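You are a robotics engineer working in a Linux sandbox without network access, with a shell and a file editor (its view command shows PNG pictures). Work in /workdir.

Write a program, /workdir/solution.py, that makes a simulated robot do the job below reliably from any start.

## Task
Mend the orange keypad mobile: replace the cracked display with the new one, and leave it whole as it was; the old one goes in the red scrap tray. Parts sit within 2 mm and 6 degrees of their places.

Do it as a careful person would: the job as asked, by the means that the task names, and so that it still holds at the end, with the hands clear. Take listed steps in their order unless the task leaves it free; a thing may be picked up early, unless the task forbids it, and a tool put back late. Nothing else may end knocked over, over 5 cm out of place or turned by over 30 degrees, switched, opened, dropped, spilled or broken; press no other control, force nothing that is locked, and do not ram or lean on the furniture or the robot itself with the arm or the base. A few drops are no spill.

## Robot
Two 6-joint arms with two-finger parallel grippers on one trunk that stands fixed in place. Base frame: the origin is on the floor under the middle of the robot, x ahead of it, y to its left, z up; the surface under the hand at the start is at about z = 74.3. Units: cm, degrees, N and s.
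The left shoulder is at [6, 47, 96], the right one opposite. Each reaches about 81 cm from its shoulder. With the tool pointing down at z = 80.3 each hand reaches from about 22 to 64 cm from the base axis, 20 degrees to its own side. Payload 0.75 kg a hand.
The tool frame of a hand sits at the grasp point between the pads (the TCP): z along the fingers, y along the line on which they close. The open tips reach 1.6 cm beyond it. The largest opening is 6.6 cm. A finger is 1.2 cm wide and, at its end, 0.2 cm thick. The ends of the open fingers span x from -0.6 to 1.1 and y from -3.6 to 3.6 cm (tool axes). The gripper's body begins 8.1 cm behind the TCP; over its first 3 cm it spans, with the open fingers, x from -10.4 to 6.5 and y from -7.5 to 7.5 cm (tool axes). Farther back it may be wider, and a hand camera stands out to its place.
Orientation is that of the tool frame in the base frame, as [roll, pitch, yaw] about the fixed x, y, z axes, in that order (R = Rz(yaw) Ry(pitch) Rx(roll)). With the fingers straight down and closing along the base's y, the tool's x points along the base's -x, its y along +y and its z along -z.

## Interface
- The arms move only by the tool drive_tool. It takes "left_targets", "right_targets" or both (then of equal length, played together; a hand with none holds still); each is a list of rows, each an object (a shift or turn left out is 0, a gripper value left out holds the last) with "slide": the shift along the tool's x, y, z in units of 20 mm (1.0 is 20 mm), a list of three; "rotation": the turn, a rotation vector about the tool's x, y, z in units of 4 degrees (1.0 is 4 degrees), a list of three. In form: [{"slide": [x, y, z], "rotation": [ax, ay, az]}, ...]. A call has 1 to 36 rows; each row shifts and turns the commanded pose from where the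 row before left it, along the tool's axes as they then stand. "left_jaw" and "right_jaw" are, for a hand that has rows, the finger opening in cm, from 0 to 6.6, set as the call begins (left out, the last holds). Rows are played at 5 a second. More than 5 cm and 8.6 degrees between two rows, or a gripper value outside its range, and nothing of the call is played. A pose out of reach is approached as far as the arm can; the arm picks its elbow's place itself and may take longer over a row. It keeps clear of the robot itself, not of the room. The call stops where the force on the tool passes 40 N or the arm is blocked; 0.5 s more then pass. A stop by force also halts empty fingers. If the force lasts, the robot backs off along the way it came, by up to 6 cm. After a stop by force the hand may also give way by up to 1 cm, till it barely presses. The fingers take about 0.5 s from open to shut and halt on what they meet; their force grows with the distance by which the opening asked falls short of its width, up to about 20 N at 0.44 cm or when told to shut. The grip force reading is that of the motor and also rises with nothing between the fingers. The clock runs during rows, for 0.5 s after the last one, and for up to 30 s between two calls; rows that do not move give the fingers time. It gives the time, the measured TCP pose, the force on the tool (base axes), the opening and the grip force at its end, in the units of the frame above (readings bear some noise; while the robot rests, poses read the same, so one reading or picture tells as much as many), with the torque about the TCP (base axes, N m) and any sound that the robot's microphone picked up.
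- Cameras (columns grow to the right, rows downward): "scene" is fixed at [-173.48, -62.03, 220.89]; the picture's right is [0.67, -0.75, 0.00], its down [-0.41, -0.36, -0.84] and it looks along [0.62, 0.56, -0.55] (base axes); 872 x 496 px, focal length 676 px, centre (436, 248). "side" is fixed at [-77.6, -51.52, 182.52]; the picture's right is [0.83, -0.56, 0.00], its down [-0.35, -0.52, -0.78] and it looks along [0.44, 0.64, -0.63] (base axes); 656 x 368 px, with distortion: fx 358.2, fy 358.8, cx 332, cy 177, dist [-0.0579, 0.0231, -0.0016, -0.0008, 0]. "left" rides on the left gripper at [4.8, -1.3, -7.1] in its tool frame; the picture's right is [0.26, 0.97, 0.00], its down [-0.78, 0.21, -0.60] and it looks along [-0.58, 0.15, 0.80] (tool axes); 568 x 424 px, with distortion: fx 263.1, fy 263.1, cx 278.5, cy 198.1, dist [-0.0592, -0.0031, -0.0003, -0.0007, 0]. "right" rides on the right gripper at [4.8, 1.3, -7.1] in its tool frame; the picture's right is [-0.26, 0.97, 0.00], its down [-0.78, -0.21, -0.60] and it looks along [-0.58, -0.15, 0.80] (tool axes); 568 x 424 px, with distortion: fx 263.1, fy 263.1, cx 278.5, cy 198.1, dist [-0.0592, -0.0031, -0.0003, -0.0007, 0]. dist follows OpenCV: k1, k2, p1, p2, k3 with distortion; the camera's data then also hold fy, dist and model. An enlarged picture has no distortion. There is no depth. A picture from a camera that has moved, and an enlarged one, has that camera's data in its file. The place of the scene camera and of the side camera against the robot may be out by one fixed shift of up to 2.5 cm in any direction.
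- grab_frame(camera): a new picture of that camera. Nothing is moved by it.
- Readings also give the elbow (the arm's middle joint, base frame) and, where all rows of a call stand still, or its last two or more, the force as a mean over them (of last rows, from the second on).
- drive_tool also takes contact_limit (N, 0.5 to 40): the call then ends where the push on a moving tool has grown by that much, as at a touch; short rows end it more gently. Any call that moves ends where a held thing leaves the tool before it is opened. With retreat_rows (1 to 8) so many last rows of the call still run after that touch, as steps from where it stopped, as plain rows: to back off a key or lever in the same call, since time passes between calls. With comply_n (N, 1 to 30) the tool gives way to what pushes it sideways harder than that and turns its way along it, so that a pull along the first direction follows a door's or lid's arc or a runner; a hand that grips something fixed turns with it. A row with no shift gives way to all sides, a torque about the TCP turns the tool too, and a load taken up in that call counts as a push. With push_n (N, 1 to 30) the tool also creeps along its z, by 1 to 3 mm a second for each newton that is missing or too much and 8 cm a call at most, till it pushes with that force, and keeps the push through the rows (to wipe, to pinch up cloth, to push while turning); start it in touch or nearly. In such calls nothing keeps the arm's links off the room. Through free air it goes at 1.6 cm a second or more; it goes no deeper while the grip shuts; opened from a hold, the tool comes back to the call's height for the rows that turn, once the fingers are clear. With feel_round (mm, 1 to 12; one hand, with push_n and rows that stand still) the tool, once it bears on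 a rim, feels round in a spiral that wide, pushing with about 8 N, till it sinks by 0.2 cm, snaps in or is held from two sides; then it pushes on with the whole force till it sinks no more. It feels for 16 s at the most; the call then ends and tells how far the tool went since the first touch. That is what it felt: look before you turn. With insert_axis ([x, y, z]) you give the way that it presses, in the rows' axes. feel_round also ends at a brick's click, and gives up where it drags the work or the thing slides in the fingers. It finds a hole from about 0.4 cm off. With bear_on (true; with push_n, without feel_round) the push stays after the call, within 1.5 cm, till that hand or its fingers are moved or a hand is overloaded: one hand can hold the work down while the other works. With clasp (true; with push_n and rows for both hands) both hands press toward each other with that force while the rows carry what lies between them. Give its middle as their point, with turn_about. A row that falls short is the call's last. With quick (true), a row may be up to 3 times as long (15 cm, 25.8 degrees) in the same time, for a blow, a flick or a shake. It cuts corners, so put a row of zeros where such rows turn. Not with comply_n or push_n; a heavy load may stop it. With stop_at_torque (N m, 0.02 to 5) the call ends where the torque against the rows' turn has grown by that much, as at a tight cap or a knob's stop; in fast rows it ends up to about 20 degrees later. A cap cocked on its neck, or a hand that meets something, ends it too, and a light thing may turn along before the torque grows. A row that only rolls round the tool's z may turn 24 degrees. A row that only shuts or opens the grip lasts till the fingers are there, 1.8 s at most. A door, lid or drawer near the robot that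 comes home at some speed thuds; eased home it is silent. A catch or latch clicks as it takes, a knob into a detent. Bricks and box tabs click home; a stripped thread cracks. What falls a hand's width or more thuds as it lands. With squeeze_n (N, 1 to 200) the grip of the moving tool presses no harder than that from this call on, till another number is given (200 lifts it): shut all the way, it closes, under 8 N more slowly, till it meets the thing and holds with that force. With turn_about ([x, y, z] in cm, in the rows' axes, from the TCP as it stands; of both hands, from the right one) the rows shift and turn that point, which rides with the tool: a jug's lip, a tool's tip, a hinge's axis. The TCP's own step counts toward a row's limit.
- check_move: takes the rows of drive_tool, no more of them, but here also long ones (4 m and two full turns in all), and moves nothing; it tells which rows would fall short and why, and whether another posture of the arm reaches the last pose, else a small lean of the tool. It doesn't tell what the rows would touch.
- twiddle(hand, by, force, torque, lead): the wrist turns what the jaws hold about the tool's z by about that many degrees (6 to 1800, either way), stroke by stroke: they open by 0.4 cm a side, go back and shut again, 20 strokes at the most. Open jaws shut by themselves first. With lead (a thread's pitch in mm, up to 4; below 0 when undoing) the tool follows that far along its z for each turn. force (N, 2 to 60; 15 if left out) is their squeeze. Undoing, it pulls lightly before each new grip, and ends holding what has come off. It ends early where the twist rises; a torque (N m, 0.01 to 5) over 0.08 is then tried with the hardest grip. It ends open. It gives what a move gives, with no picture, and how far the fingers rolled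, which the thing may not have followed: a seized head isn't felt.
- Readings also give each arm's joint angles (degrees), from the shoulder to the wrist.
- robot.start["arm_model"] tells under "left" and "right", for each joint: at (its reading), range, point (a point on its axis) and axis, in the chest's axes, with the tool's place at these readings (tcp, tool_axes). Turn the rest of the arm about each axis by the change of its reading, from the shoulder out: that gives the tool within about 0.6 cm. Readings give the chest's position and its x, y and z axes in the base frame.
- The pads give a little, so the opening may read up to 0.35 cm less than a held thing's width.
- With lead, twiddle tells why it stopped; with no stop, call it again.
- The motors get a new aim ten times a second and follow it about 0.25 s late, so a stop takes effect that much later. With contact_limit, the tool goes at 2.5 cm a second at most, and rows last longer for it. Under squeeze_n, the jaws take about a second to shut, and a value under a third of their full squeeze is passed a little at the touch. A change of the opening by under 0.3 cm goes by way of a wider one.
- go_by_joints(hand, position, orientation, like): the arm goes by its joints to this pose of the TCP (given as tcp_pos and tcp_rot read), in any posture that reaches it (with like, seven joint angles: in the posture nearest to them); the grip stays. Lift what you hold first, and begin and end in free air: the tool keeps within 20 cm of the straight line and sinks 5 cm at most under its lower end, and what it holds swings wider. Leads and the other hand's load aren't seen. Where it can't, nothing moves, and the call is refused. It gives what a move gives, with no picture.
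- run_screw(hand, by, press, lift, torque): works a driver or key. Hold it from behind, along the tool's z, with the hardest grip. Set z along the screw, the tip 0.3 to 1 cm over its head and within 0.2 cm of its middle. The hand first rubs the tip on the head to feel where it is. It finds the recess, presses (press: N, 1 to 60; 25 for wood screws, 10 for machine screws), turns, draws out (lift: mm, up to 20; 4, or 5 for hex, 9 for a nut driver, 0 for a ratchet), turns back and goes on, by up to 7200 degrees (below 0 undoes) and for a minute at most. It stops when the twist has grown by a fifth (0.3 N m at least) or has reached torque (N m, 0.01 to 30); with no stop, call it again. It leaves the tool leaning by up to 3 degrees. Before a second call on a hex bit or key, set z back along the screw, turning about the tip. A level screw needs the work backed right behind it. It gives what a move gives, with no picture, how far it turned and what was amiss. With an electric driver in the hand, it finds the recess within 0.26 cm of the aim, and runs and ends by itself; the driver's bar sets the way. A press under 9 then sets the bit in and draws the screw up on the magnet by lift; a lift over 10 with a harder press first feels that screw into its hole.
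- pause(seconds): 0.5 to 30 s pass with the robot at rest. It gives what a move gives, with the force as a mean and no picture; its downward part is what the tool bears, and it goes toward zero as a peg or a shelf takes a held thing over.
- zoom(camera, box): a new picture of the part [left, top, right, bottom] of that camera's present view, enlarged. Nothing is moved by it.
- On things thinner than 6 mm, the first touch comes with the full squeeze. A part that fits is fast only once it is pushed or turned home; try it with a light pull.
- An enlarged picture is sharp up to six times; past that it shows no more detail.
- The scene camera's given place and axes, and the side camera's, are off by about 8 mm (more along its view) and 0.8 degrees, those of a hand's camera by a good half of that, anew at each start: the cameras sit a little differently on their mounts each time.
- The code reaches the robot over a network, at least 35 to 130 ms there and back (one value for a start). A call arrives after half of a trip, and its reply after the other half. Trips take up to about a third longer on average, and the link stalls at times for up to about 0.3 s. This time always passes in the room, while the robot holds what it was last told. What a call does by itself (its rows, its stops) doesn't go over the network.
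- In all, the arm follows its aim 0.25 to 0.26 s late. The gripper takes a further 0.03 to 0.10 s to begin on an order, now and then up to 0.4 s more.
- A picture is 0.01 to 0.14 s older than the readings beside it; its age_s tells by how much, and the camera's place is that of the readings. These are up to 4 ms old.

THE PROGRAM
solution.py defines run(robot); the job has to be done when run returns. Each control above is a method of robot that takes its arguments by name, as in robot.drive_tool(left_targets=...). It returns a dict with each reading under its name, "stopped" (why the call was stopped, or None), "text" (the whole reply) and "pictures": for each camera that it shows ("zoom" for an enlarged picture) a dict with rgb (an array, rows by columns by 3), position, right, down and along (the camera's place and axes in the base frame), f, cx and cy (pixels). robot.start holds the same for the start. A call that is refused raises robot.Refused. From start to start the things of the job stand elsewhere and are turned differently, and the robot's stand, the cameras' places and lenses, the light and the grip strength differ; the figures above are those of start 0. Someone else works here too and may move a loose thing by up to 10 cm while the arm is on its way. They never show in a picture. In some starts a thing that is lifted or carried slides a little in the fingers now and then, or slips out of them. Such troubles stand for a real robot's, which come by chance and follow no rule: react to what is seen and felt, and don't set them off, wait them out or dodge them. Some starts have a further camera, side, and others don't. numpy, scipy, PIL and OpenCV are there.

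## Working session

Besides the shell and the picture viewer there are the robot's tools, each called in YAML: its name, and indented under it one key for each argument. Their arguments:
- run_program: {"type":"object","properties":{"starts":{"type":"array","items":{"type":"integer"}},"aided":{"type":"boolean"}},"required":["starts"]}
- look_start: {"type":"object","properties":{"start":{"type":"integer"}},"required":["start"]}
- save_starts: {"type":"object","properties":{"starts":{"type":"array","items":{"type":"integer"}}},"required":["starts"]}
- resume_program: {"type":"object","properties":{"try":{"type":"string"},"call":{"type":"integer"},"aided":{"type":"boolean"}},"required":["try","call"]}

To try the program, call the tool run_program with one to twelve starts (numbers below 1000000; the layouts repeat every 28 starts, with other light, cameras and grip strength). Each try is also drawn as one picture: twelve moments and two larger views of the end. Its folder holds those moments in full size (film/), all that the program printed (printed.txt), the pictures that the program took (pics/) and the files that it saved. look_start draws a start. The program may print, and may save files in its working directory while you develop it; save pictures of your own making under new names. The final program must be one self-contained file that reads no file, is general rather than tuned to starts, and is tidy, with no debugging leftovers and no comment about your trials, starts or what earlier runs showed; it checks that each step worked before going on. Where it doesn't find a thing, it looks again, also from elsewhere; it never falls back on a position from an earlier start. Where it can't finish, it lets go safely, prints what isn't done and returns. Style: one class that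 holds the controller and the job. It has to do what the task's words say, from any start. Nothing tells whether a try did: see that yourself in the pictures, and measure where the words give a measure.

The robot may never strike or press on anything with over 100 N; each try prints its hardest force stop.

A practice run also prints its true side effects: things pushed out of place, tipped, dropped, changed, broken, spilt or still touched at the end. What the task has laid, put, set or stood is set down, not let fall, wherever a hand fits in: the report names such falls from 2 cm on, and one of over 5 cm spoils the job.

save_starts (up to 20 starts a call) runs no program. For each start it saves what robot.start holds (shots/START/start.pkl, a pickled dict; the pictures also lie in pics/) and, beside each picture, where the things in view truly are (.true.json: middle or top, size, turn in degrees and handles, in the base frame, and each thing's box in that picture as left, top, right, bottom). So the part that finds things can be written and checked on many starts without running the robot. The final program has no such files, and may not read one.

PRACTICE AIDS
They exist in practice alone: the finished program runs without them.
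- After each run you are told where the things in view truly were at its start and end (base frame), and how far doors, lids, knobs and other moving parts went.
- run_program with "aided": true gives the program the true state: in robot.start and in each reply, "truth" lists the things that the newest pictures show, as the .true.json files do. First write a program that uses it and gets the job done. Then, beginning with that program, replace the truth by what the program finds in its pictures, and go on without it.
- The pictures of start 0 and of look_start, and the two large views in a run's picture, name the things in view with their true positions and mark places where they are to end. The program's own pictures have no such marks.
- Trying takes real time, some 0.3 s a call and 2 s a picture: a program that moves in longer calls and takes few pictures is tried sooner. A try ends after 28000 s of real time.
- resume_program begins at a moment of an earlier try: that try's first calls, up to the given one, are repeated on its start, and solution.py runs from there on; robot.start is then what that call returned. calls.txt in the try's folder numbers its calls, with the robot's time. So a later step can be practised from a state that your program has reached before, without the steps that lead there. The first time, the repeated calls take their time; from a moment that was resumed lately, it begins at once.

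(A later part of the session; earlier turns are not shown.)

```bash
cd /workdir && sed -n 560,1040p solution.py
```

```text
    reach = np.ceil(norm(form.high[:2]) / CELL)
    steps = np.arange(-reach, reach + 1) * CELL
    grid = np.stack(np.meshgrid(steps, steps, [500.0]), -1).reshape(-1, 3)
    from_above = shift(z=500) @ turn(x=180) @ turn(z=angle)
    return cast([(form, from_above)], grid * [1, -1, 1] / 500)[1].reshape(len(steps), -1)


def sightings(pic, view, scene, thing, levels):
    """Likely poses of a thing that is not part of the scene, best first. levels: (height, weight of each map cell)."""
    form, size = thing.shape, MAP.shape[:2]
    uv = np.stack(np.meshgrid(*(np.arange(0.5, n, 2) for n in pic.size)), -1)
    rgb = sample(pic.rgb, uv)
    explained = likeness(pic, rgb, cast(scene, rays(pic, uv).reshape(-1, 3))[1].reshape(uv.shape[:2]))
    colours = np.unique(form.colour[:, 0])
    gains = [likeness(pic, rgb, c) for c in colours]
    if thing.name in SMALL:
        # It may show any of its faces.
        body = np.maximum(*(likeness(pic, rgb, c) for c in (form.colour[0, 0], DIM[form.colour[0, 0]])))
        gains = [np.maximum(gain, 0.7 * body) for gain in gains]
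    gains = [(gain - explained) * in_view(pic, uv) for gain in gains]
    spectra, too_wide = [], disk(form.high[:2].min() + 1)
    for z, _ in levels:
        X = apply(view, MAP + (0, 0, z + form.high[2] * 0.8))
        at = project(pic, X)
        seen = in_view(pic, at) & (X[..., 2] > 0.6 * norm(X, axis=-1))
        maps = [sample(gain, (at - 0.5) / 2) * seen for gain in gains]
        spectra.append(rfft2([m - cv2.morphologyEx(np.maximum(m, 0), cv2.MORPH_OPEN, too_wide) for m in maps]))
    found = []
    for angle in range(0, thing.symmetry, 10):
        labels = stamp(form, angle)
        masks = rfft2(np.float32([labels == c for c in colours]) / np.float32((labels >= 0).sum()), size).conj()
        for (z, weight), spectrum in zip(levels, spectra):
            score = np.float32(np.roll(irfft2((spectrum * masks).sum(0), size), len(labels) // 2, (0, 1)) * weight)
            for _ in range(2):
                row, column = np.unravel_index(score.argmax(), size)
                found.append((score[row, column], shift(*MAP[row, column, :2], z) @ turn(z=angle)))
                cv2.circle(score, (int(column), int(row)), len(labels) // 2, 0, -1)
    found.sort(key=lambda entry: -entry[0])
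    best = []
    for score, T in found:
        if score > max(0.15, 0.5 * found[0][0]) and all(norm(T[:2, 3] - other[:2, 3]) > 1.5 for other in best):
            best.append(T)
    return best[:3]


# ---------------------------------------------------------------- the arm and its hand

TIP = shift(z=1.6)
# Joints: waist, upper arm from the vertical, elbow bend, forearm roll, wrist pitch, tool roll.
FRICTION = np.array([0.18, 0.95, 0.5, 0.27, 0.33, 0.18])


def about(axis, angle):
    """Rotation matrices about the y (1) or z (2) axis, for any array of angles."""
    c, s = np.cos(np.radians(angle)), np.sin(np.radians(angle))
    i, j = (axis + 1) % 3, (axis + 2) % 3
    R = np.zeros(np.shape(angle) + (3, 3))
    R[..., axis, axis], R[..., i, i], R[..., j, j], R[..., j, i], R[..., i, j] = 1, c, c, s, -s
    return R


def forward(arm, q):
    upper = about(2, q[0]) @ about(1, q[1])
    lower = upper @ about(1, q[2])
    tool = lower @ about(2, q[3]) @ about(1, q[4]) @ about(2, q[5])
    return pose(tool, arm.shoulder + arm.links @ [upper[:, 2], lower[:, 2], tool[:, 2]])


def inverse(arm, T):
    """Joints for one tool pose or an array of them; the elbow comes out straight where it is out of reach."""
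    upper, lower, hand = arm.links
    x, y, z = np.moveaxis(T[..., :3, 3] - hand * T[..., :3, 2] - arm.shoulder, -1, 0)
    bend = np.arccos(np.clip((x * x + y * y + z * z - upper ** 2 - lower ** 2) / (2 * upper * lower), -1, 1))
    lean = np.arctan2(np.hypot(x, y), z) - np.arctan2(lower * np.sin(bend), upper + lower * np.cos(bend))
    waist = np.arctan2(y, x)
    W = np.swapaxes(about(2, np.degrees(waist)) @ about(1, np.degrees(lean + bend)), -1, -2) @ T[..., :3, :3]
    return np.degrees(np.stack([waist, lean, bend, np.arctan2(W[..., 1, 2], W[..., 0, 2]),
                                np.arccos(np.clip(W[..., 2, 2], -1, 1)), np.arctan2(W[..., 2, 1], -W[..., 2, 0])], -1))


def sag(q):
    """By how much the joints must be told to stand higher than wanted, for the arm's own weight."""
    upper, lower = np.sin(np.radians([q[1], q[1] + q[2]]))
    return np.array([0, -0.88 * upper - 0.47 * lower, -0.47 * lower, 0, -0.15, 0])


def hand_pose(direction, lean):
    """Fingers down, the camera on the side that direction names, and the tips swung toward that side by lean."""
    return turn(z=direction) @ turn(y=-lean) @ turn(x=180)


def finger_points(opening):
    return np.array([(x, side * (opening / 2 + y), -d) for d in (0, 0.6, 1.2, 2, 3, 4.5) for side in (1, -1)
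                     for x in np.linspace(-0.5 - 0.35 * d, 0.5 + 0.21 * d, 3) for y in (0.1 * d, 0.21 + 0.42 * d)])


HAND_BODY = np.array([(x, y, -9.7) for x in np.linspace(-10.4, 6.5, 7) for y in np.linspace(-7.5, 7.5, 7)]
                     + [(6.3, y, -8.7) for y in (-3, 0, 3)])


def finger_edges(opening):
    """Points and directions along the outline of the fingers' ends, in the fingertips' frame."""
    points, directions = [], []
    for side in (1, -1):
        for a, b in (((0.49, 0, 0), (-0.49, 0, 0)), ((1.12, 1.47, -3), (0.49, 0.21, 0)),
                     ((-0.49, 0, 0), (-1.55, 0.3, -3))):
            a, b = ((np.array(p) + (0, opening / 2, 0)) * (1, side, 1) for p in (a, b))
            points += [a + (b - a) * u for u in np.linspace(0.1, 0.9, 13)]
            directions += [unit(b - a) * side] * 13
    return np.array(points), np.array(directions)


def finger_mask(pic, mount, opening):
    end = [(0.49, 0, 0), (-0.49, 0, 0), (0.49, 0.21, 0), (-0.49, 0.21, 0)]
    waist = [(1.4, 2.0, -4.2), (1.4, 0.38, -4.2), (-1.95, 0.38, -4.2), (-1.95, 2.0, -4.2)]
    root = [(x, y, z) for x, z in ((2.1, -5.6), (2.65, -6.4), (2.7, -8), (-3.3, -8)) for y in (0.66, 2.95)]
    mask = np.zeros(pic.size[::-1], np.uint8)
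    for side in (1, -1):
        for hull in (end + waist, waist + root):
            X = apply(inv(mount), (np.array(hull) + (0, opening / 2, 0)) * (1, side, 1))
            X[:, 2] = np.maximum(X[:, 2], 0.8)
            cv2.fillConvexPoly(mask, cv2.convexHull(np.clip(project(pic, X), -4000, 4000).round().astype(np.int32)), 1)
    return cv2.dilate(mask, np.ones((7, 7), np.uint8))


def fit_mount(mount, shots):
    """The camera's place against the fingertips, from (picture, opening) pairs, and the share of edges that fit."""
    mount = mount.copy()
    for reach in (45, 25, 12, 6, 3, 3):
        rows, offsets, view = [], [], inv(mount)
        for pic, opening in shots:
            points, directions = finger_edges(opening)
            X = apply(view, points)
            uv = project(pic, X)
            tangent = unit(project(pic, X + 0.01 * directions @ view[:3, :3].T) - uv)
            edges = Record(X=X, uv=uv, tangent=tangent, normal=np.c_[-tangent[:, 1], tangent[:, 0]],
                           weights=np.tile(pic.contrast[COLOUR_INDEX['mat'], COLOUR_INDEX['black']], (len(X), 1)))
            offset, found, _ = edge_offsets(pic, edges, reach)
            found &= ((uv > 3) & (uv < pic.size - 4)).all(1)
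            rows.append(edge_jacobian(pic, edges, view)[found, :3])
            offsets.append(offset[found])
        J, offsets, x = np.vstack(rows), np.concatenate(offsets), np.zeros(3)
        for scale in (reach, reach / 2, reach / 4, reach / 4):
            w = 1 / (1 + ((offsets - J @ x) / scale) ** 2) ** 2
            x = np.linalg.solve(J.T @ (J * w[:, None]) + np.eye(3), J.T @ (w * offsets))
        mount[:3, 3] -= x
    return mount, np.sum(np.abs(offsets - J @ x) < 1.2) / (len(shots) * len(X))


# ---------------------------------------------------------------- the controller and the job

TABLE = 74.3
LEANS = (15, 20, 10, 25, 30, 0, -15, -25)
STEEP_LEANS = LEANS + tuple(sign * lean for lean in range(38, 160, 10) for sign in (1, -1))
CLEARANCE = 0.75
FINGER_ROOM = 1.2
OPEN = 6.6
BESIDE_JIG = grown(height_map([(JIG, np.eye(4))]), 0.6) > MAT
STEPS, FAILURES = 120, 14


class Mender:
    """Moves the arms, keeps track of where the things are, and does the repair.

    A step that fails raises RuntimeError; mend() then backs off and tries again from what it sees.
    """

    def __init__(self, robot):
        self.robot = robot
        self.arms = [self.make_arm(side, 4 + 9 * i) for i, side in enumerate(('left', 'right'))]
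        self.active = None
        # What the pictures teach: the jig's x, y, z and yaw in the base frame, then for each arm the errors of its
        # six joint readings and a shift.
        self.estimate = np.r_[0, 0, TABLE - MAT, -90, np.zeros(18)]
        self.covariance = np.diag(np.r_[3, 3, 0.6, 6, np.tile([0.4, 0.6, 0.8, 2, 2, 3, 0.2, 0.2, 0.2], 2)] ** 2)
        # A part's place is one of: seat, mat (set down there), loose, hand, tray, lost.
        # It is unchecked while it is not sure that it lies right in its seat, and each check is more lenient than the
        # one before. failed lists the grips that missed it.
        self.parts = {name: Record(**vars(k), name=name, T=k.seat, place='lost' if name in ('new', 'tray') else 'seat',
                                   unchecked=False, checks=0, losses=0, failed=[]) for name, k in KINDS.items()}
        self.clicks = KINDS['cover'].clicks
        self.mat_seen = np.zeros(MAP.shape[:2], np.uint8)
        self.ribs, self.clutter = np.full((2, *MAP.shape[:2]), np.nan, np.float32)
        self.off_mat = np.zeros(MAP.shape[:2], np.uint8)
        self.read(robot.start)
        for arm in self.arms:
            arm.aim, arm.hold = arm.reading, arm.q
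            arm.lens = lens_of(robot.start['pictures'][arm.side])
            arm.mount = inv(arm.reading @ TIP) @ arm.lens.given

    def make_arm(self, side, slot):
        model = self.robot.start['arm_model'][side]
        chain = np.array([model['point'][i] for i in (1, 3, 5)] + [model['tcp']])
        arm = Record(side=side, slot=slot, shoulder=chain[0] + self.robot.start['chest position'],
                     links=norm(np.diff(chain, axis=0), axis=1), held=None, gripped=0.0, way=0.0, gain=(1, 1, 1),
                     leads=np.array([-FRICTION, FRICTION]))
        q = inverse(arm, pose(np.array(model['tool_axes']).T, np.add(model['tcp'], arm.shoulder - chain[0])))
        joints = [0, 1, 3, 4, 5, 6]
        zero = (q - np.array(model['at'])[joints]) * [0, 1, 1, 0, 1, 0]
        arm.lowest, arm.highest = np.array(model['range'])[joints].T + zero
        # The arm is kept off the stretched elbow and the stretched wrist.
        arm.lowest[[2, 4]] = 9, 15
        return arm

    # ---------------------------------------------------------------- readings

    def read(self, reply):
        self.listen(reply)
        for arm in self.arms:
            rotation = Rotation.from_euler('xyz', reply[arm.side + '_tcp_rot'], degrees=True).as_matrix()
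            arm.reading = pose(rotation, reply[arm.side + '_tcp_pos'])
            arm.q, arm.opening = inverse(arm, arm.reading), reply[arm.side + '_grip_width']
            arm.angles = list(reply[arm.side + '_joint angles'])
            if arm.held:
                arm.held.T = self.tip(arm) @ arm.grasp

    def listen(self, reply):
        """Counts the catches of frame and cover that hold: they snap as they take and pop as they let go."""
        for line in reply['text'].splitlines():
            if line.startswith('heard:'):
                self.clicks = max(0, self.clicks + line.count('snap') - line.count('pop'))

    def jig(self, estimate=None):
        x = self.estimate if estimate is None else estimate
        return shift(*x[:3]) @ turn(z=x[3])

    def tip(self, arm, estimate=None, q=None):
        x = self.estimate if estimate is None else estimate
        errors = x[arm.slot:arm.slot + 9]
        return inv(self.jig(x)) @ shift(*errors[6:]) @ forward(arm, (arm.q if q is None else q) + errors[:6]) @ TIP

    def joints(self, arm, tips):
        errors = self.estimate[arm.slot:arm.slot + 9]
        return inverse(arm, shift(*-errors[6:]) @ self.jig() @ tips @ inv(TIP)) - errors[:6]

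    def view(self, arm):
        """The jig's frame as the hand's camera sees it."""
        return inv(self.tip(arm) @ arm.mount)

    # ---------------------------------------------------------------- moving

    def play(self, arm, commands, opening=None):
        """Plays a list of joint commands, and notices a stop or the loss of what the hand holds."""
        rows = []
        for q in commands:
            start, goal = arm.aim, forward(arm, q)
            step = gap(start, goal)
            count = int(max(norm(step[:3]) / 4.5, norm(step[3:]) / 8)) + 1
            for i in range(count):
                aim = between(start, goal, (i + 1) / count)
                step, arm.aim = untwist(inv(arm.aim) @ aim), aim
                arm.way += norm(step[:3]) + norm(step[3:]) / 3
                rows.append({'slide': (step[:3] / 2).tolist(), 'rotation': (step[3:] / 4).tolist()})
        jaw = {} if opening is None else {arm.side + '_jaw': float(min(opening, OPEN))}
        for i in range(0, len(rows), 36):
            reply = self.robot.drive_tool(**{arm.side + '_targets': rows[i:i + 36]}, **jaw)
            self.read(reply)
            if reply['stopped'] or 'now the measured' in reply['text']:
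                arm.aim = arm.reading
                self.take_aim(arm)
            if arm.held and (arm.opening < arm.gripped - min(0.5, arm.gripped / 2) or 'left the tool' in reply['text']):
                part, arm.held = arm.held, None
                self.lose(part, 'slipped out of the fingers')
            if reply['stopped']:
                raise RuntimeError(f'the {arm.side} arm was stopped')

    def take_aim(self, arm):
        """Commands the pose where the arm is, so that it is known from where the next rows go on."""
        arm.hold = self.command(arm, arm.q)
        aim = forward(arm, arm.hold)
        with suppress(self.robot.Refused):
            self.read(self.robot.go_by_joints(
                hand=arm.side, position=aim[:3, 3].tolist(), like=arm.angles,
                orientation=Rotation.from_matrix(aim[:3, :3]).as_euler('xyz', degrees=True).tolist()))
            arm.aim = aim

    @staticmethod
    def command(arm, q, step=0.0):
        """What the joints must be told to end a step at q: each is led by as much as its friction holds it back."""
        back, forth = arm.leads
        return q + sag(q) + (forth + back) / 2 + (forth - back) / 2 * np.clip(step / 0.08, -1, 1)

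    def path(self, arm, goals, step):
        """The joints along straight lines of the fingertips, by so many cm a row; None where they leave the reach."""
        tips = [self.tip(arm)]
        for goal in goals:
            start = tips[-1]
            way = gap(start, goal)
            count = int(max(norm(way[:3]) / step, norm(way[3:]) / 7)) + 1
            tips += [between(start, goal, (i + 1) / count) for i in range(count)]
        path = np.vstack([arm.q, self.joints(arm, np.array(tips[1:]))])
        beyond = np.maximum(np.maximum(arm.lowest + 1 - path, path - arm.highest + 1), 0)
        return None if (beyond > beyond[0] + 0.2).any() or np.abs(np.diff(path, axis=0)).max() > 45 else path

    def glide(self, arm, goals, step=1.5, opening=None):
        path = self.path(arm, goals, step)
        if path is None:
            raise RuntimeError(f'a move is out of the {arm.side} arm\'s reach')
        commands = [self.command(arm, q, q - before) for before, q in zip(path, path[1:])]
        if len(commands) > 1:
            commands.insert(0, commands[0] - path[1] + path[0])
        self.play(arm, commands, opening)
        arm.hold = self.command(arm, arm.q)

    def fly(self, arm, stops, step, opening=None):
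        """Moves the empty hand through free air: by way of the stops or, where it cannot, high up by its joints."""
        if self.path(arm, stops, step) is None:
            across = np.linspace(arm.q, self.joints(arm, stops[-1]), 16)
            for q in across:
                while self.tip(arm, q=q)[2, 3] < 7:
                    q[1] -= 0.5
            up, down = np.linspace(arm.q, across[0], 6), np.linspace(across[-1], self.joints(arm, stops[-1]), 6)
            stops, step = [self.tip(arm, q=q) for q in (*up[1:-1], *across, *down[1:])], 4
        self.glide(arm, stops, step, opening)

    def nudge(self, arm, step):
        """Turns some joints by a small step, while the others keep the command that holds them."""
        self.play(arm, [np.where(step == 0, arm.hold, self.command(arm, arm.q + step, step))])
        arm.hold = np.where(step == 0, arm.hold, self.command(arm, arm.q))

    @staticmethod
    def learn(arm, step, miss, rate):
        """Corrects the leads by how far a slow step in free air fell short."""
        for row, sense in enumerate((-1, 1)):
            lead = arm.leads[row] + rate * np.clip(miss, -0.4, 0.4) * (step * sense > 0.08)
            arm.leads[row] = np.clip(lead, sense * FRICTION - 0.5, sense * FRICTION + 0.5)

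    def line_up(self, arm, goal, tolerance):
        """Turns the wrist, which steps finest, till lowering the shoulder alone will lead the fingertips to the goal."""
        point, joints, before = arm.grasp if arm.held else np.eye(4), [1, 3, 4, 5], np.inf

        def miss(q):
            return gap(self.tip(arm, q=q) @ point, goal @ point)[[0, 1, 2, 5]]

        for _ in range(6):
            J = np.stack([(miss(arm.q) - miss(arm.q + 0.1 * np.eye(6)[j])) / 0.1 for j in joints], 1)
            step = np.zeros(6)
            step[joints] = np.linalg.solve(J, miss(arm.q))
            left = miss(arm.q + step * np.eye(6)[1])
            aside = norm(left[:2])
            if aside < tolerance and abs(left[3]) < 6 * tolerance or aside > max(0.3, 0.8 * before):
                return
            step[1], before = 0, aside
            step = np.where(np.abs(step) < 0.08, 0, np.clip(step, -2, 2))
            target = arm.q + step
            self.nudge(arm, step)
            self.learn(arm, step, target - arm.q, 0.35)

    def swing(self, arm, height, strain, patience):
        """Moves the fingertips to a height with the shoulder alone, which leads them aside least.

        Each time that they stay behind, the shoulder is strained by so many degrees more. Returns what is left to go.
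        """
        shoulder, stalls, sense = np.eye(6)[1], 0, np.sign(height - self.tip(arm)[2, 3])
        while stalls < patience and sense * (height - self.tip(arm)[2, 3]) > 0.1:
            before = self.tip(arm)[2, 3]
            step = min(abs(height - before), 0.45) / (before - self.tip(arm, q=arm.q + shoulder)[2, 3])
            step, start = -sense * (step + strain * stalls) * shoulder, arm.q
            self.nudge(arm, step)
            if not stalls and abs(arm.q[1] - start[1]) > abs(step[1]):
                self.learn(arm, step, start + step - arm.q, 0.6)
            stalls += sense * (self.tip(arm)[2, 3] - before) < 0.06
        return sense * (height - self.tip(arm)[2, 3])

    def lower(self, arm, height):
        """Lowers the fingertips to a height or till they meet something. Returns how far over it they have stayed."""
        if self.tip(arm)[2, 3] > height:
            self.swing(arm, height, 0.15, 3)
        return self.tip(arm)[2, 3] - height

    def lift(self, arm, by):
        """Draws a part straight up, pulling as hard as its catches need. Returns whether it came."""
        return self.swing(arm, self.tip(arm)[2, 3] + by, 0.35, 8) < 0.2

    def settle(self, arm, goal, tolerance=0.08, opening=None):
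        """Comes down on a pose from just above it. Returns how far over it the fingertips have stayed."""
        hover, start = shift(z=0.5) @ goal, arm.q
        self.glide(arm, [hover], 0.5, opening)
        target = self.joints(arm, hover)
        if target[1] > start[1] + 0.3:
            self.learn(arm, target - start, target - arm.q, 0.15)
        self.line_up(arm, goal, tolerance)
        return self.lower(arm, goal[2, 3])

    def relax(self, arm, opening=None, rows=3):
        """Holds still with no joint straining, so that the fingers can open or shut without pushing."""
        self.play(arm, [arm.hold] * rows, opening)

    def bear_down(self, arm, degrees):
        """Presses straight down from a touch, by about 10 N for each degree."""
        command = self.command(arm, arm.q, np.eye(6)[1]) + [0, degrees, 0.3 * degrees, 0, 0, 0]
        self.play(arm, [np.minimum(command, arm.highest - 0.2)] * 2)
        arm.hold = self.command(arm, arm.q)

    def rise(self, arm, by, step=0.5):
        self.glide(arm, [shift(z=by) @ self.tip(arm)], step)

    def travel(self, arm, goal, opening=OPEN):
        """Takes the empty hand to a pose, high over everything and with the other hand out of the way."""
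        if self.active not in (None, arm):
            self.retire(self.active)
        self.active = arm
        self.take_aim(arm)
        start = self.tip(arm)
        swing = self.joints(arm, goal) - arm.q
        way, stops = gap(start, goal), []
        if norm(way[:2]) > 2.5 or norm(way[3:]) > 12:
            height = 4.5 if abs(swing[5]) < 60 else 7.0
            ends = [shift(z=max(height - T[2, 3], 0)) @ T for T in (start, goal)]
            count = int(abs(swing[5]) / 60) + 1
            stops = [ends[0]]
            for share in np.arange(1, count) / count:
                halfway = self.tip(arm, q=arm.q + swing * share)
                stops.append(pose(halfway[:3, :3], between(*ends, share)[:3, 3]))
            stops.append(ends[1])
        self.fly(arm, stops + [goal], 2.5, opening)

    def retire(self, arm):
        """Takes a hand up and to its own side."""
        start = self.tip(arm)
        side = np.sign(arm.shoulder[1])
        rest = inv(self.jig()) @ shift(30, 35 * side, 96) @ hand_pose(180 + 45 * side, 0)
        up = shift(z=max(8 - start[2, 3], 0)) @ start
        swing = self.joints(arm, rest) - arm.q
        halfway = self.tip(arm, q=arm.q + swing / 2)
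        self.fly(arm, [up, pose(halfway[:3, :3], (up + rest)[:3, 3] / 2), rest], 3.5)
        self.active = None

    # ---------------------------------------------------------------- looking

    def photograph(self, arm, box=None):
        if box is None:
            reply, camera = self.robot.grab_frame(camera=arm.side), arm.side
        else:
            reply, camera = self.robot.zoom(camera=arm.side, box=[int(v) for v in box]), 'zoom'
        self.listen(reply)
        pic = picture(reply['pictures'][camera], arm.gain, self.scene(self.view(arm)))
        pic.hidden, arm.gain = finger_mask(pic, arm.mount, arm.opening), pic.gain
        return pic

    def close_up(self, arm, part, margin=0.3, also=()):
        pad = (margin, margin, 0)
        points = np.vstack([apply(part.T, box_corners(part.shape.low - pad, part.shape.high + pad)), *also])
        uv, size = project(arm.lens, apply(self.view(arm), points)), arm.lens.size
        lo, hi = np.clip(uv.min(0) - 14, 0, size), np.clip(uv.max(0) + 14, 0, size)
        half = np.clip(max((hi - lo) / size), 0.25, 1) * size / 2
        middle = np.clip((lo + hi) / 2, half, size - half)
        return self.photograph(arm, np.r_[middle - half, middle + half])

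    def known(self, but=None):
        return [part for part in self.parts.values() if part.place != 'lost' and part is not but]

    def scene(self, view, but=None):
        return [(JIG, view)] + [(part.shape, view @ part.T) for part in self.known(but)]

    def fit_jig(self, pic, guess, span, with_parts):
        """The jig as a picture shows it, by its own edges and, if so asked, by those of the parts in their seats."""
        moving = [0] + [i + 1 for i, part in enumerate(self.known()) if part.place != 'hand']
        traced = [0] + [i + 1 for i, part in enumerate(self.known()) if part.place == 'seat' and with_parts]
        scene, best = self.scene(guess), None
        if span < 1:
            # The rows of keys look alike, so a poor fit is tried again one row further on and one back.
            trials = ([(guess, 0)] if span < 0.5 else []) + [(guess @ shift(x), span) for x in (0, 0.96, -0.96)]
            turns, sigma, enough = (0,), (0.4, 0.4, 0.4, 1.5, 1.5, 1.5), 0.8
        else:
            trials = [(guess @ shift(z=z), span) for z in (0, -0.7, 0.7, -1.4, 1.4)]
            turns, sigma, enough = (-6, -3, 0, 3, 6), (1, 1, 1, 4, 4, 3), 0.85
        for start, reach in trials:
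            if reach:
                start = search(pic, moved(scene, moving, start @ inv(guess)), traced, start, reach, turns)
            fit = refine(pic, moved(scene, moving, start @ inv(guess)), moving, start, sigma, (6, 4, 3, 2), traced)
            fit.sure = fit.count >= 120 and fit.share > 0.72
            if best is None or fit.count > best.count and (fit.sure or norm(gap(guess, start)[:2]) < 2 * span):
                best = fit
            if best.share > enough:
                break
        return best

    def fix(self, arm, pic, span=None, guess=None):
        """Measures where the camera is against the jig and the parts in the phone, and corrects the estimate."""
        way, arm.way, drifting = min(arm.way, 40), 0.0, np.arange(arm.slot + 3, arm.slot + 9)
```

```bash
cd /workdir && sed -n 1040,1520p solution.py
```

```text
        way, arm.way, drifting = min(arm.way, 40), 0.0, np.arange(arm.slot + 3, arm.slot + 9)
        self.covariance[drifting, drifting] += np.repeat([0.03, 0.012], 3) ** 2 * (way + 0.3) * (1 + way / 15)
        guess = self.view(arm) if guess is None else guess
        fit = self.fit_jig(pic, guess, span or 0.25 + way / 80, with_parts=True)
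        # An enlarged picture, for which no span is given, shows too little of the jig to go by that alone.
        if fit.share < 0.8 and span:
            alone = self.fit_jig(pic, guess, span, with_parts=False)
            fit = alone if alone.share > fit.share + 0.1 and alone.count >= 50 else fit
        if fit.count < 35 or fit.share < (0.5 if span else 0.6) + 8 / fit.count:
            return False

        def error(x):
            return untwist(inv(self.tip(arm, x) @ arm.mount @ fit.T))

        x, noise = self.estimate, fit.covariance + np.diag(np.repeat([0.008, 0.04], 3) ** 2)
        for _ in range(2):
            residual = error(x)
            H = np.stack([(error(x + 1e-3 * d) - residual) * 1e3 for d in np.eye(len(x))], 1)
            surprise, weight = -residual - H @ (self.estimate - x), inv(H @ self.covariance @ H.T + noise)
            gain = self.covariance @ H.T @ weight
            x = self.estimate + gain @ surprise
        # A fit to few edges may have caught the wrong ones, so it must agree with what is known.
        if surprise @ weight @ surprise > 30 and not fit.sure:
            return False
        self.estimate, self.covariance = x, self.covariance - gain @ H @ self.covariance
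        if arm.held:
            arm.held.T = self.tip(arm) @ arm.grasp
        return True

    def measure(self, arm, pic, part, starts, sigma, span=0.0, turns=(0,), axes=np.eye(4)):
        """The best fit of a part to the picture from the starting poses given; later ones only if needed.

        sigma, span and turns refer to the axes, which are given in the part's frame.
        """
        view, best = self.view(arm), None
        others = self.scene(view, but=part)
        k = len(others)

        def scene(form, T):
            return others + [(form, T @ inv(axes))]

        for start in starts:
            forms = [part.shape] + [as_lit(part.shape, start)] * (part.name in SMALL)
            form, T = forms[-1 if slope(start) > TUMBLED else 0], view @ start @ axes
            if span:
                T = search(pic, scene(form, T), [k], T, span, turns)
            fit = refine(pic, scene(form, T), [k], T, sigma, (8, 5, 3, 2))
            fit.pose = inv(view) @ fit.T @ inv(axes)
            fit.colours, fit.explained = max(agreement(pic, scene(form, fit.T), k) for form in forms)
            fit.score = fit.share * min(1, fit.count / 20) + 0.5 * fit.colours
            fit.sure = fit.share > 0.68 and fit.count >= max(40, 0.1 * len(part.shape.points))
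            fit.good = fit.share > 0.45 and fit.count >= 10 and fit.colours > 0.12 or fit.share > 0.8 and fit.count >= 60
            if best is None or fit.score > best.score + 0.02:
                best = fit
            if best.good and best.share > 0.8:
                break
        return best

    def ground(self, part):
        """A map of the heights of what a part can lie on."""
        under = [other for other in self.known(part) if other.place != 'hand' and other.name not in ABOVE[part.name]]
        return height_map([(JIG, np.eye(4))] + [(other.shape, other.T) for other in under])

    def rested(self, arm, part, T, heights):
        """The pose T, moved along the camera's line of sight till the part rests on the things under it."""
        ray = apply(T, part.middle) - (self.tip(arm) @ arm.mount)[:3, 3]
        hull = part.hull * (0.88, 0.88, 1)
        rises = np.arange(MAT, heights.max() + 0.1, 0.1) - apply(T, hull)[:, 2].min()
        poses = np.array([shift(*ray / ray[2] * rise) @ T for rise in rises])
        return poses[np.argmax(self.depth(heights, poses, hull) < 0.06)]

    @staticmethod
    def tipped(part, vector):
        return shift(*part.middle) @ turn(*vector) @ shift(*-part.middle)

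    def leaning(self, arm, part, level, heights):
        """Poses near a level one in which a part leans on something, with support on both sides of its middle."""
        found = []
        for downhill in np.array([(0, 1, 0), (0, -1, 0), (1, 0, 0), (-1, 0, 0)]):
            for angle in (12, 22, 33, 44, 56, 70):
                tilt = self.tipped(part, np.cross((0, 0, angle), downhill))
                beyond, options = (apply(tilt, part.hull) - part.middle) @ downhill > 0, []
                for offset in (0, 0.7, -0.7):
                    T = self.rested(arm, part, level @ shift(*downhill * offset) @ tilt, heights)
                    play = -min(self.depth(heights, T, part.hull[side] * 0.9) for side in (beyond, ~beyond))
                    options.append((play + 0.3 * abs(offset), T))
                found.append(min(options, key=lambda option: option[0]))
        return [T for play, T in sorted(found, key=lambda option: option[0])[:6] if play < 0.6]

    def laid_flat(self, arm, part, guess, heights):
        """The pose in which a part lies flat where the guess shows it."""
        level = shift(*apply(guess, part.middle)) @ turn(z=heading(guess)) @ shift(*-part.middle)
        return levelled(guess, MAT) if part.name == 'tray' else self.rested(arm, part, level, heights)

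    def measure_loose(self, arm, pic, part, guess, span):
        """Fits a part that lies flat on what is under it, or else leans; one that has tumbled, as the guess has it."""
        if part.name in SMALL and slope(guess) > TUMBLED:
            return self.measure_tumbled(arm, pic, part, [guess], span)
        turns, heights = (0, -4, 4, -8, 8), self.ground(part)
        level = self.laid_flat(arm, part, guess, heights)
        sigma = (0.5, 0.5, 0.08, 0.8, 0.8, 5)
        flat = self.measure(arm, pic, part, [level], sigma, span, turns)
        if not (flat.good and flat.share > 0.8):
            # The search may have caught a stronger edge beside the part's own.
            flat = max(flat, self.measure(arm, pic, part, [level], sigma), key=lambda fit: fit.score)
        if flat.good and flat.share > 0.8 or part.name == 'tray':
            return flat
        middles = [shift(z=0.4 * (level[2, 3] < MAT + 0.1)) @ level]
        if guess[2, 3] > 0 and abs(guess[2, 3] - level[2, 3]) > 0.4:
            middles.append(shift(z=0.3) @ guess)
        x, y = np.minimum(np.degrees(np.arctan(0.5 / part.shape.high[1::-1])), 25)
        slopes = [(x, 0), (-x, 0), (0, y), (0, -y)]
        slopes += [(a / 2, b / 2) for a, b in slopes if abs(a + b) > 20]
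        starts = [guess] + [middle @ turn(a, b) for middle in middles for a, b in slopes]
        starts += self.leaning(arm, part, level, heights)
        return self.likelier(part, flat, self.measure(arm, pic, part, starts, (0.5, 0.5, 0.6, 8, 8, 6), span, turns))

    def measure_tumbled(self, arm, pic, part, starts, span):
        level_axes = pose(starts[0][:3, :3].T, part.middle)
        return self.measure(arm, pic, part, starts, (0.5, 0.5, 0.15, 7, 7, 8), span, axes=level_axes)

    def tumbles(self, arm, pic, part, guess):
        """The best fits of a small part that lies near the guess on a side or upside down."""
        heights, fits = self.ground(part), []
        level = self.laid_flat(arm, part, guess, heights)
        for vector in [(90, 0), (180, 0)] + [(0, 90)] * (part.symmetry > 90):
            for angle in range(0, 180, 15):
                start = self.rested(arm, part, level @ turn(z=angle) @ self.tipped(part, vector), heights)
                fits.append(self.measure_tumbled(arm, pic, part, [start], part.shape.high[:2].max() / 2 + 0.5))
        return self.ranked(fits)[:2]

    @staticmethod
    def ranked(fits):
        """Sorts fits to one picture by their merit, which counts the edges found and all the colour explained."""
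        most = max(1, *(fit.explained for fit in fits))
        for fit in fits:
            fit.merit = fit.share * min(1, fit.count / 20) + fit.explained / most
        return sorted(fits, key=lambda fit: -fit.merit)

    def all_fits(self, arm, pic, part, guess):
        """Fits of a part that lies somewhere near the guess, turned any way."""
        step = 90 if 0.7 < part.shape.high[1] / part.shape.high[0] < 1.4 else 180
        fits = [self.measure_loose(arm, pic, part, guess @ turn(z=angle), 1.2) for angle in range(0, part.symmetry, step)]
        best = max(fits, key=lambda fit: (fit.good, fit.score))
        return self.ranked([best] + self.tumbles(arm, pic, part, guess)) if self.doubtful(part, best) else [best]

    @staticmethod
    def doubtful(part, fit):
        """Whether this is a small part that may have tumbled."""
        return part.name in SMALL and not (fit.sure and fit.share > 0.9 and slope(fit.pose) < 10)

    def study(self, part, before):
        """Looks at a small part from all round, and takes the pose that fits all the views best.

        Where two fit about as well, the one wins that is turned more like the pose it had before.
        """
        looks, poses = [], [part.T]
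        for direction in range(0, 360, 90):
            arm = self.look_at(apply(part.T, part.middle), 18, directions=direction + np.array([0, -30, 30]),
                               leans=(0, -10, 10))
            if arm:
                self.overview(arm)
                pic = self.close_up(arm, part, 2)
                looks.append((copy(self), copy(arm), pic))
                guess = self.laid_flat(arm, part, part.T, self.ground(part))
                poses += [fit.pose for fit in self.all_fits(arm, pic, part, guess)[:2]]
        if not looks:
            return
        candidates = []
        for T, vector in product(poses, ((0, 0, 0), (180, 0, 0), (0, 180, 0), (0, 0, 180))):
            twin = T @ self.tipped(part, vector)
            if all(apart(part.shape, twin, other) > 0.4 for other in candidates):
                candidates.append(twin)
        table = [[then.measure_tumbled(arm, pic, part, [T], 0.5) for T in candidates] for then, arm, pic in looks]
        for fits in table:
            self.ranked(fits)
        fits = max(zip(*table), key=lambda fits: sum(fit.merit + 0.04 * fit.pose[:3, 2] @ before[:3, 2] for fit in fits))
        best = max(fits, key=lambda fit: fit.score).pose
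        sights = [(inv(then.view(arm))[:3, 3], apply(fit.pose, part.middle))
                  for (then, arm, _), fit in zip(looks, fits) if fit.good]
        best = shift(*crossing(sights, apply(best, part.middle))) @ best
        self.adopt(part, shift(z=np.clip(self.depth(self.ground(part), best, part.hull), -0.4, 0)) @ best)

    @staticmethod
    def adopt(part, T):
        """Notes a part's pose; of those that look alike, the one that is turned least from the last."""
        twins = [T @ turn(z=angle) for angle in range(0, 360, part.symmetry)]
        part.T = min(twins, key=lambda twin: norm(gap(part.T, twin)[3:]))

    @staticmethod
    def likelier(part, plain, odd):
        """Of two fits the plain one, unless the odd one is clearly better and clearly different."""
        alike = plain.good and apart(part.shape, plain.pose, odd.pose) < 0.3
        return odd if odd.score > plain.score + 0.08 and not alike else plain

    def measure_held(self, arm, pic=None):
        """Finds how the part sits in the fingers, in which it may have swung or slid."""
        part, tip = arm.held, self.tip(arm)
        pic = pic or self.close_up(arm, part)
        starts = [tip @ turn(y=angle) @ arm.grasp for angle in (0, 2.5, -2.5, 5, -5, 10, -10, 16, -16, 24, -24)]
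        sigma = (0.15, 0.05, 0.1, 1, 3, 1) if part.grip.turn == 0 else (0.05, 0.15, 0.1, 3, 1, 1)
        fit = self.measure(arm, pic, part, starts, sigma)
        if fit.share < 0.7:
            wider = self.measure(arm, pic, part, starts, sigma, span=0.5)
            fit = wider if wider.score > fit.score + 0.05 else fit
        if fit.good:
            arm.grasp, part.T = inv(tip) @ fit.pose, fit.pose

    def look_closely(self, arm, part):
        """An enlarged picture of a part's seat, with the arm's estimate corrected by it."""
        pic = self.close_up(arm, part, 0.5, self.landmarks(part))
        if not self.fix(arm, pic) and not self.fix(arm, self.photograph(arm), 1.2):
            raise RuntimeError('the phone does not look as it should')
        return pic

    def inspect(self, arm, part):
        """Looks at a part in the phone, notes whether it sits in its seat or lies askew, and returns its pose."""
        pic = self.look_closely(arm, part)
        seat = shift(z=PROUD * (self.clicks < part.clicks)) @ part.seat
        fit = self.measure(arm, pic, part, [seat, part.T], (0.2, 0.2, 0.12, 2, 2, 3))
        if fit.share < 0.7:
            fit = self.likelier(part, fit, self.measure_loose(arm, pic, part, part.T, 0.6))
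        if not fit.good:
            self.lose(part, 'is not to be seen in the phone')
        miss = self.misfit(part, fit.pose @ inv(seat) @ part.seat)
        seated = miss.side < 0.22 and miss.height < (0.22 if part.clicks else 0.32) or 0 < part.clicks <= self.clicks
        part.T, part.place = (seat, 'seat') if seated else (fit.pose, 'loose')
        return fit.pose

    def side_look(self, part, seen):
        """A part's pose from a slanting view, which shows its height best once it has been seen from above."""
        opening = 1 if part.long else OPEN
        arm = self.look_at(part.seat[:3, 3], 14, directions=(90, 270), leans=(-5, -15, 5), opening=opening)
        if arm is None:
            return part.seat
        pic = self.look_closely(arm, part)
        starts = [levelled(seen, part.seat[2, 3] + z) for z in (0, part.rim)]
        fit = self.measure(arm, pic, part, starts, (0.2, 0.02, 0.3, 3, 3, 0.3))
        return fit.pose if fit.good else seen

    def check_seat(self, part, tolerance):
        """Makes sure that a part lies in its seat, and no higher than this over it."""
        arm = self.look_at(part.seat[:3, 3], 13)
        seen = self.inspect(arm, part) if arm else part.seat
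        if part.place == 'seat':
            part.place = 'loose'
            seen = self.side_look(part, seen)
            part.T, part.place = (part.seat, 'seat') if self.misfit(part, seen).top < tolerance else (seen, 'loose')
        part.unchecked = False

    @staticmethod
    def lose(part, why):
        """Ends the step, so that the thing is looked for."""
        part.place, part.losses = 'lost', part.losses + 1
        raise RuntimeError(f'the {part.title} {why}')

    def overview(self, arm):
        """A whole picture, used to correct the arm's estimate and the map of the mat."""
        pic = self.photograph(arm)
        self.fix(arm, pic, 0.8)
        self.map_mat(arm, pic)
        return pic

    def map_mat(self, arm, pic):
        """Notes how far the mat goes and which of its cells are bare."""
        view = self.view(arm)
        X = apply(view, MAP + (0, 0, MAT))
        uv = project(pic, X)
        seen = in_view(pic, uv) & (X[..., 2] > 0.6 * norm(X, axis=-1)) & (unit(X) @ view[:3, 2] < -0.55)
        rgb = sample(cv2.GaussianBlur(pic.rgb, (0, 0), 0.7), uv)
        blue, brightness = bluish(rgb), rgb.sum(-1)
        groove = brightness < 0.84 * cv2.morphologyEx(brightness, cv2.MORPH_CLOSE, np.ones((5, 5)))
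        covered = np.zeros(seen.shape, np.uint8)
        _, _, member, solid = cast(self.scene(view), X[seen])
        covered[seen] = (member > 0) | (solid > 0)
        self.mat_seen |= cv2.erode(np.uint8(seen & blue), np.ones((3, 3)))
        seen &= (grown(covered, 0.6) == 0) & (cv2.erode(np.uint8(seen), np.ones((5, 5))) > 0)
        layers = [(self.clutter, ~blue)]
        if self.tip(arm)[2, 3] > 7:
            layers.append((self.ribs, grown(np.uint8(seen & groove & blue), 0.25)))
        for layer, now in layers:
            layer[seen] = np.where(np.isnan(layer), now, (layer + now) / 2)[seen]
        self.clutter[(covered > 0) & (self.heights(surroundings=False) > MAT)] = 0
        _, labels, stats, _ = cv2.connectedComponentsWithStats(self.mat_seen)
        large = np.flatnonzero(stats[1:, cv2.CC_STAT_AREA] * CELL ** 2 > 60) + 1
        if len(large):
            self.off_mat[:] = 1
            cv2.fillConvexPoly(self.off_mat, cv2.convexHull(cv2.findNonZero(np.uint8(np.isin(labels, large)))), 0)

    def look_at(self, target, distance, arms=None, directions=range(0, 360, 45), leans=(15, 30, 0, -15), opening=OPEN):
        """Puts a hand's camera at this distance from a point, looking down on it between the fingers."""
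        options, heights = [], self.heights()
        for arm in arms or self.arms:
            for direction in directions:
                for lean in leans:
                    hand = hand_pose(direction, lean)
                    line = -hand[:3, :3] @ arm.mount[:3, 3]
                    tip = shift(*(target - unit(line) * (distance - norm(line)))) @ hand
                    cost = (self.strain(arm, tip[None])[0] + np.degrees(np.arccos(-unit(line)[2])) / 8
                            + abs(self.joints(arm, tip)[5] - arm.q[5]) / 150 + (direction % 180 > 0)
                            + (arm is not self.active) + abs(lean - leans[0]) / 6)
                    if np.isfinite(cost) and (self.depth(heights, tip, HAND_BODY) < -1 and tip[2, 3] > 3):
                        options.append((cost, arm, tip))
        if not options:
            return None
        _, arm, tip = min(options, key=lambda option: option[0])
        self.travel(arm, tip, opening)
        return arm

    def spot(self, arm, pic, part):
        """Looks for a lost thing in a whole picture and then in enlarged ones. Returns the best fit, if any is good."""
        view, ground = self.view(arm), self.heights(surroundings=False)
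        reach = norm(part.shape.high[:2])
        highest, lowest = grown(ground, reach), -grown(-ground, reach)
        if part.name != 'tray':
            highest = np.maximum(highest, MAT + 0.6)
        nearness = np.clip(1 - cv2.distanceTransform(self.off_mat, cv2.DIST_L2, 3) * CELL / 10, 0, 1)
        distance = norm(MAP[..., :2] - part.T[:2, 3], axis=-1)
        nearness *= 0.7 + 0.3 * np.exp(-(distance / 6) ** 2) - 0.35 * (distance > 13) * (part.name in SMALL)
        levels = [(z, nearness * (lowest < z + 0.7) * (highest > z - 0.35))
                  for z in np.arange(MAT, highest.max() + 0.3, 0.6)]
        before, best = part.T, None
        for guess in sightings(pic, view, self.scene(view), part, levels[:1] if part.name == 'tray' else levels):
            part.T = guess
            fit = self.all_fits(arm, self.close_up(arm, part, 1.5), part, guess)[0]
            if fit.good and (best is None or fit.score > best.score):
                best = fit
            if best and best.sure:
                break
        part.T = before
        if best:
            self.adopt(part, best.pose)
        return best

    def find(self, part):
        """Looks for a lost thing where it last was, and then all over the mat."""
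        before, last = part.T, np.r_[part.T[:2, 3], MAT]
        places = sorted(self.survey_places(), key=lambda place: norm(place - last))
        # Glare can spoil a view, so each further search is made from another side.
        aside = rotation_by((0, 0, 137 * part.losses)) @ (5, 0, 0) * (part.losses > 1)
        for target, distance in [(last, 20), (last, 28)] + [(place, d) for d in (26, 20) for place in places]:
            arm = self.look_at(target + aside, distance)
            fit = arm and self.spot(arm, self.overview(arm), part)
            if fit and not fit.sure:
                arm = self.look_at(part.T[:3, 3] + aside / 2, 22 if part.name == 'tray' else 17)
                fit = arm and self.spot(arm, self.overview(arm), part)
            if fit:
                if self.doubtful(part, fit):
                    self.study(part, before)
                part.place = 'loose'
                self.clutter[grown(height_map([(part.shape, part.T)]), 1) > MAT] = 0
                return
        raise RuntimeError(f'the {part.title} is nowhere to be seen')

    @staticmethod
    def survey_places():
        return [np.array([x, y, MAT]) for x, y in ((18, 4), (18, -11), (4, -13), (-8, -13), (-8, 6))]

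    def find_phone(self):
        """Finds the mat in the first pictures and the phone on it, and sets both hands' cameras by the phone."""
        table = np.stack(np.meshgrid(np.arange(15, 75.0), np.arange(-50, 50.0), [TABLE]), -1)[:, :, 0]
        votes = np.zeros(table.shape[:2])
        for shot in self.robot.start['pictures'].values():
            pic = picture(shot)
            X = apply(inv(pic.given), table)
            uv = project(pic, X)
            votes += in_view(pic, uv) * (X[..., 2] > 0.5 * norm(X, axis=-1)) * bluish(sample(pic.rgb, uv))
        self.estimate[:2] = table[votes > 0, :2].mean(0) if votes.any() else table.mean((0, 1))[:2]
        for arm in self.arms:
            self.take_aim(arm)
            self.retire(arm)
        for arm in self.arms:
            for target in [(0, 0, MAT), (0, -8, MAT), (-10, 0, MAT), (10, 0, MAT), (0, 8, MAT), (0, -16, MAT)]:
                if self.look_at(np.array(target), 28, [arm]) and self.calibrate(arm) and self.first_fix(arm):
                    break
            else:
                raise RuntimeError(f'the {arm.side} camera does not find the phone')
            if self.look_at(np.zeros(3), 18, [arm]):
                self.fix(arm, self.photograph(arm), 1.2)

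    def calibrate(self, arm):
        """Measures where the camera sits against the fingertips, from their outline at two openings."""
        shots = []
        corners = project(arm.lens, apply(inv(arm.mount), finger_edges(OPEN)[0]))
        box = np.r_[np.maximum(corners.min(0) - 30, 0), np.minimum(corners.max(0) + 30, arm.lens.size)]
        for opening in (2.5, OPEN):
            self.relax(arm, opening)
            shots.append((self.photograph(arm, box), arm.opening))
        mount, share = fit_mount(arm.mount, shots)
        if share > 0.5:
            arm.mount = mount
        return share > 0.5

    def first_fix(self, arm):
        """Finds the closed phone in a picture while the camera's place may still be far out."""
        pic, view, cover = self.photograph(arm), self.view(arm), self.parts['cover']
        bare_mat = [(shape([block('mat', (-90, 90), (-90, 90), (MAT - 1, MAT))], 90), view)]
        for found in sightings(pic, view, bare_mat, cover, [(cover.seat[2, 3], True)]):
            sight = unit((view @ found)[:3, 3])
            for farther, angle in ((d, angle) for d in (0, -1.3, 1.3, -2.6, 2.6, -4, 4) for angle in (0, 180)):
                fit = self.fit_phone(pic, shift(*sight * farther) @ view @ found @ turn(z=angle) @ inv(cover.seat))
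                if fit.share > 0.8 and fit.count > 200:
                    if arm is self.arms[0]:
                        jig = self.jig() @ inv(view) @ fit.T
                        self.estimate[[0, 1, 3]] = *jig[:2, 3], heading(jig)
                    return self.fix(arm, pic, 0.3, fit.T)
        return False

    @staticmethod
    def fit_phone(pic, view):
        """Fits the jig with the closed phone, leaving out the cover's stripes, which are easily taken for each other."""
        scene = [(JIG, view), (shape(COVER_BODY), view @ KINDS['cover'].seat)]
        start = search(pic, scene, [0, 1], view, 1.2, (-6, -3, 0, 3, 6))
        return refine(pic, moved(scene, [0, 1], start @ inv(view)), [0, 1], start, (1, 1, 1.5, 6, 6, 3), (10, 6, 4, 3, 2))

    def survey(self):
        """Maps the mat and finds the tray and the new display."""
        for target in self.survey_places():
            arm = self.look_at(target, 27)
            if arm:
                pic = self.overview(arm)
                for part in (self.parts['tray'], self.parts['new']):
                    fit = part.place == 'lost' and self.spot(arm, pic, part)
                    if fit and fit.sure:
                        part.place = 'loose'

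    # ---------------------------------------------------------------- planning

    def heights(self, but=None, extra=(), surroundings=True):
        """A map of the heights of all known things. What is off the mat and away from them rises at 45 degrees."""
        heights = height_map([(JIG, np.eye(4))] + [(part.shape, part.T) for part in self.known(but)] + list(extra))
        if not surroundings:
            return heights
        things = height_map([(part.shape, part.T) for part in self.known()]) > MAT
        unknown = self.off_mat & ~grown(np.uint8(things), 2.5)
        return np.maximum(heights, MAT + np.minimum(cv2.distanceTransform(unknown, cv2.DIST_L2, 3) * CELL, 12))

    def roughness(self):
        """For each map cell, how likely it is that a rib or a foreign thing lies there.

        A narrow gap between the views is taken to be like its surroundings.
        """
        seen = np.nan_to_num(np.fmax(self.ribs, self.clutter), nan=-1)
        filled = np.where((seen < 0) & ~BESIDE_JIG, cv2.dilate(seen, np.ones((11, 11))), seen)
        return np.where(filled < 0, 0.5, filled)

    @staticmethod
    def depth(heights, poses, points):
        """How deep the points, at each of the poses, dip into the height map; below 0 they are clear by that much."""
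        points = apply(poses, points)
        return (heights[cells(points)] - points[..., 2]).max(-1)

    def strain(self, arm, tips):
        """For each fingertip pose, a cost that grows toward the end of the arm's reach and is infinite beyond."""
        cost = 0
        for rise in (0, 3.5):
            q = self.joints(arm, shift(z=rise) @ tips)
            room = np.minimum(q - arm.lowest, arm.highest - q).min(-1)
            stretch = np.maximum(33 - q[..., 2], 0) * 0.12
            cost = np.maximum(cost, np.where(room < 3.8, np.inf, np.maximum(8 - room, 0) * 0.3 + stretch))
        return cost

    def grips(self, part, in_phone, leans=LEANS):
        """The ways of holding a part: arm, fingertip pose in the part's frame, width and a cost.

        The tilt is that in which the part is set down.
        """
        for x, y, angle, width, fits_phone in part.grips:
            for direction, lean in ((angle + side, lean) for side in (0, 180) for lean in leans):
                if in_phone and not (fits_phone and lean >= 10) or part.long and abs(lean) > 70:
                    continue
                z = part.low + 0.5 * abs(np.sin(np.radians(lean))) if part.long or abs(lean) < 45 else part.low
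                middle = np.array([x, y, z])
                cost = abs(lean - 15) / 12 + np.hypot(x - part.grips[0][0], y) * 0.6 + 2 * (not fits_phone)
                hand = hand_pose(direction, lean)
                for arm, (degrees, extra) in product(self.arms, self.tilts(part, angle, lean)):
                    tilt = hand_pose(direction, lean - degrees) @ inv(hand)
                    tilt[2, 3] = -apply(tilt, part.hull)[:, 2].min()
                    yield Record(arm=arm, T=shift(*middle) @ hand, middle=middle, width=width, turn=angle, tilt=tilt,
                                 room=FINGER_ROOM, cost=cost + extra)
```

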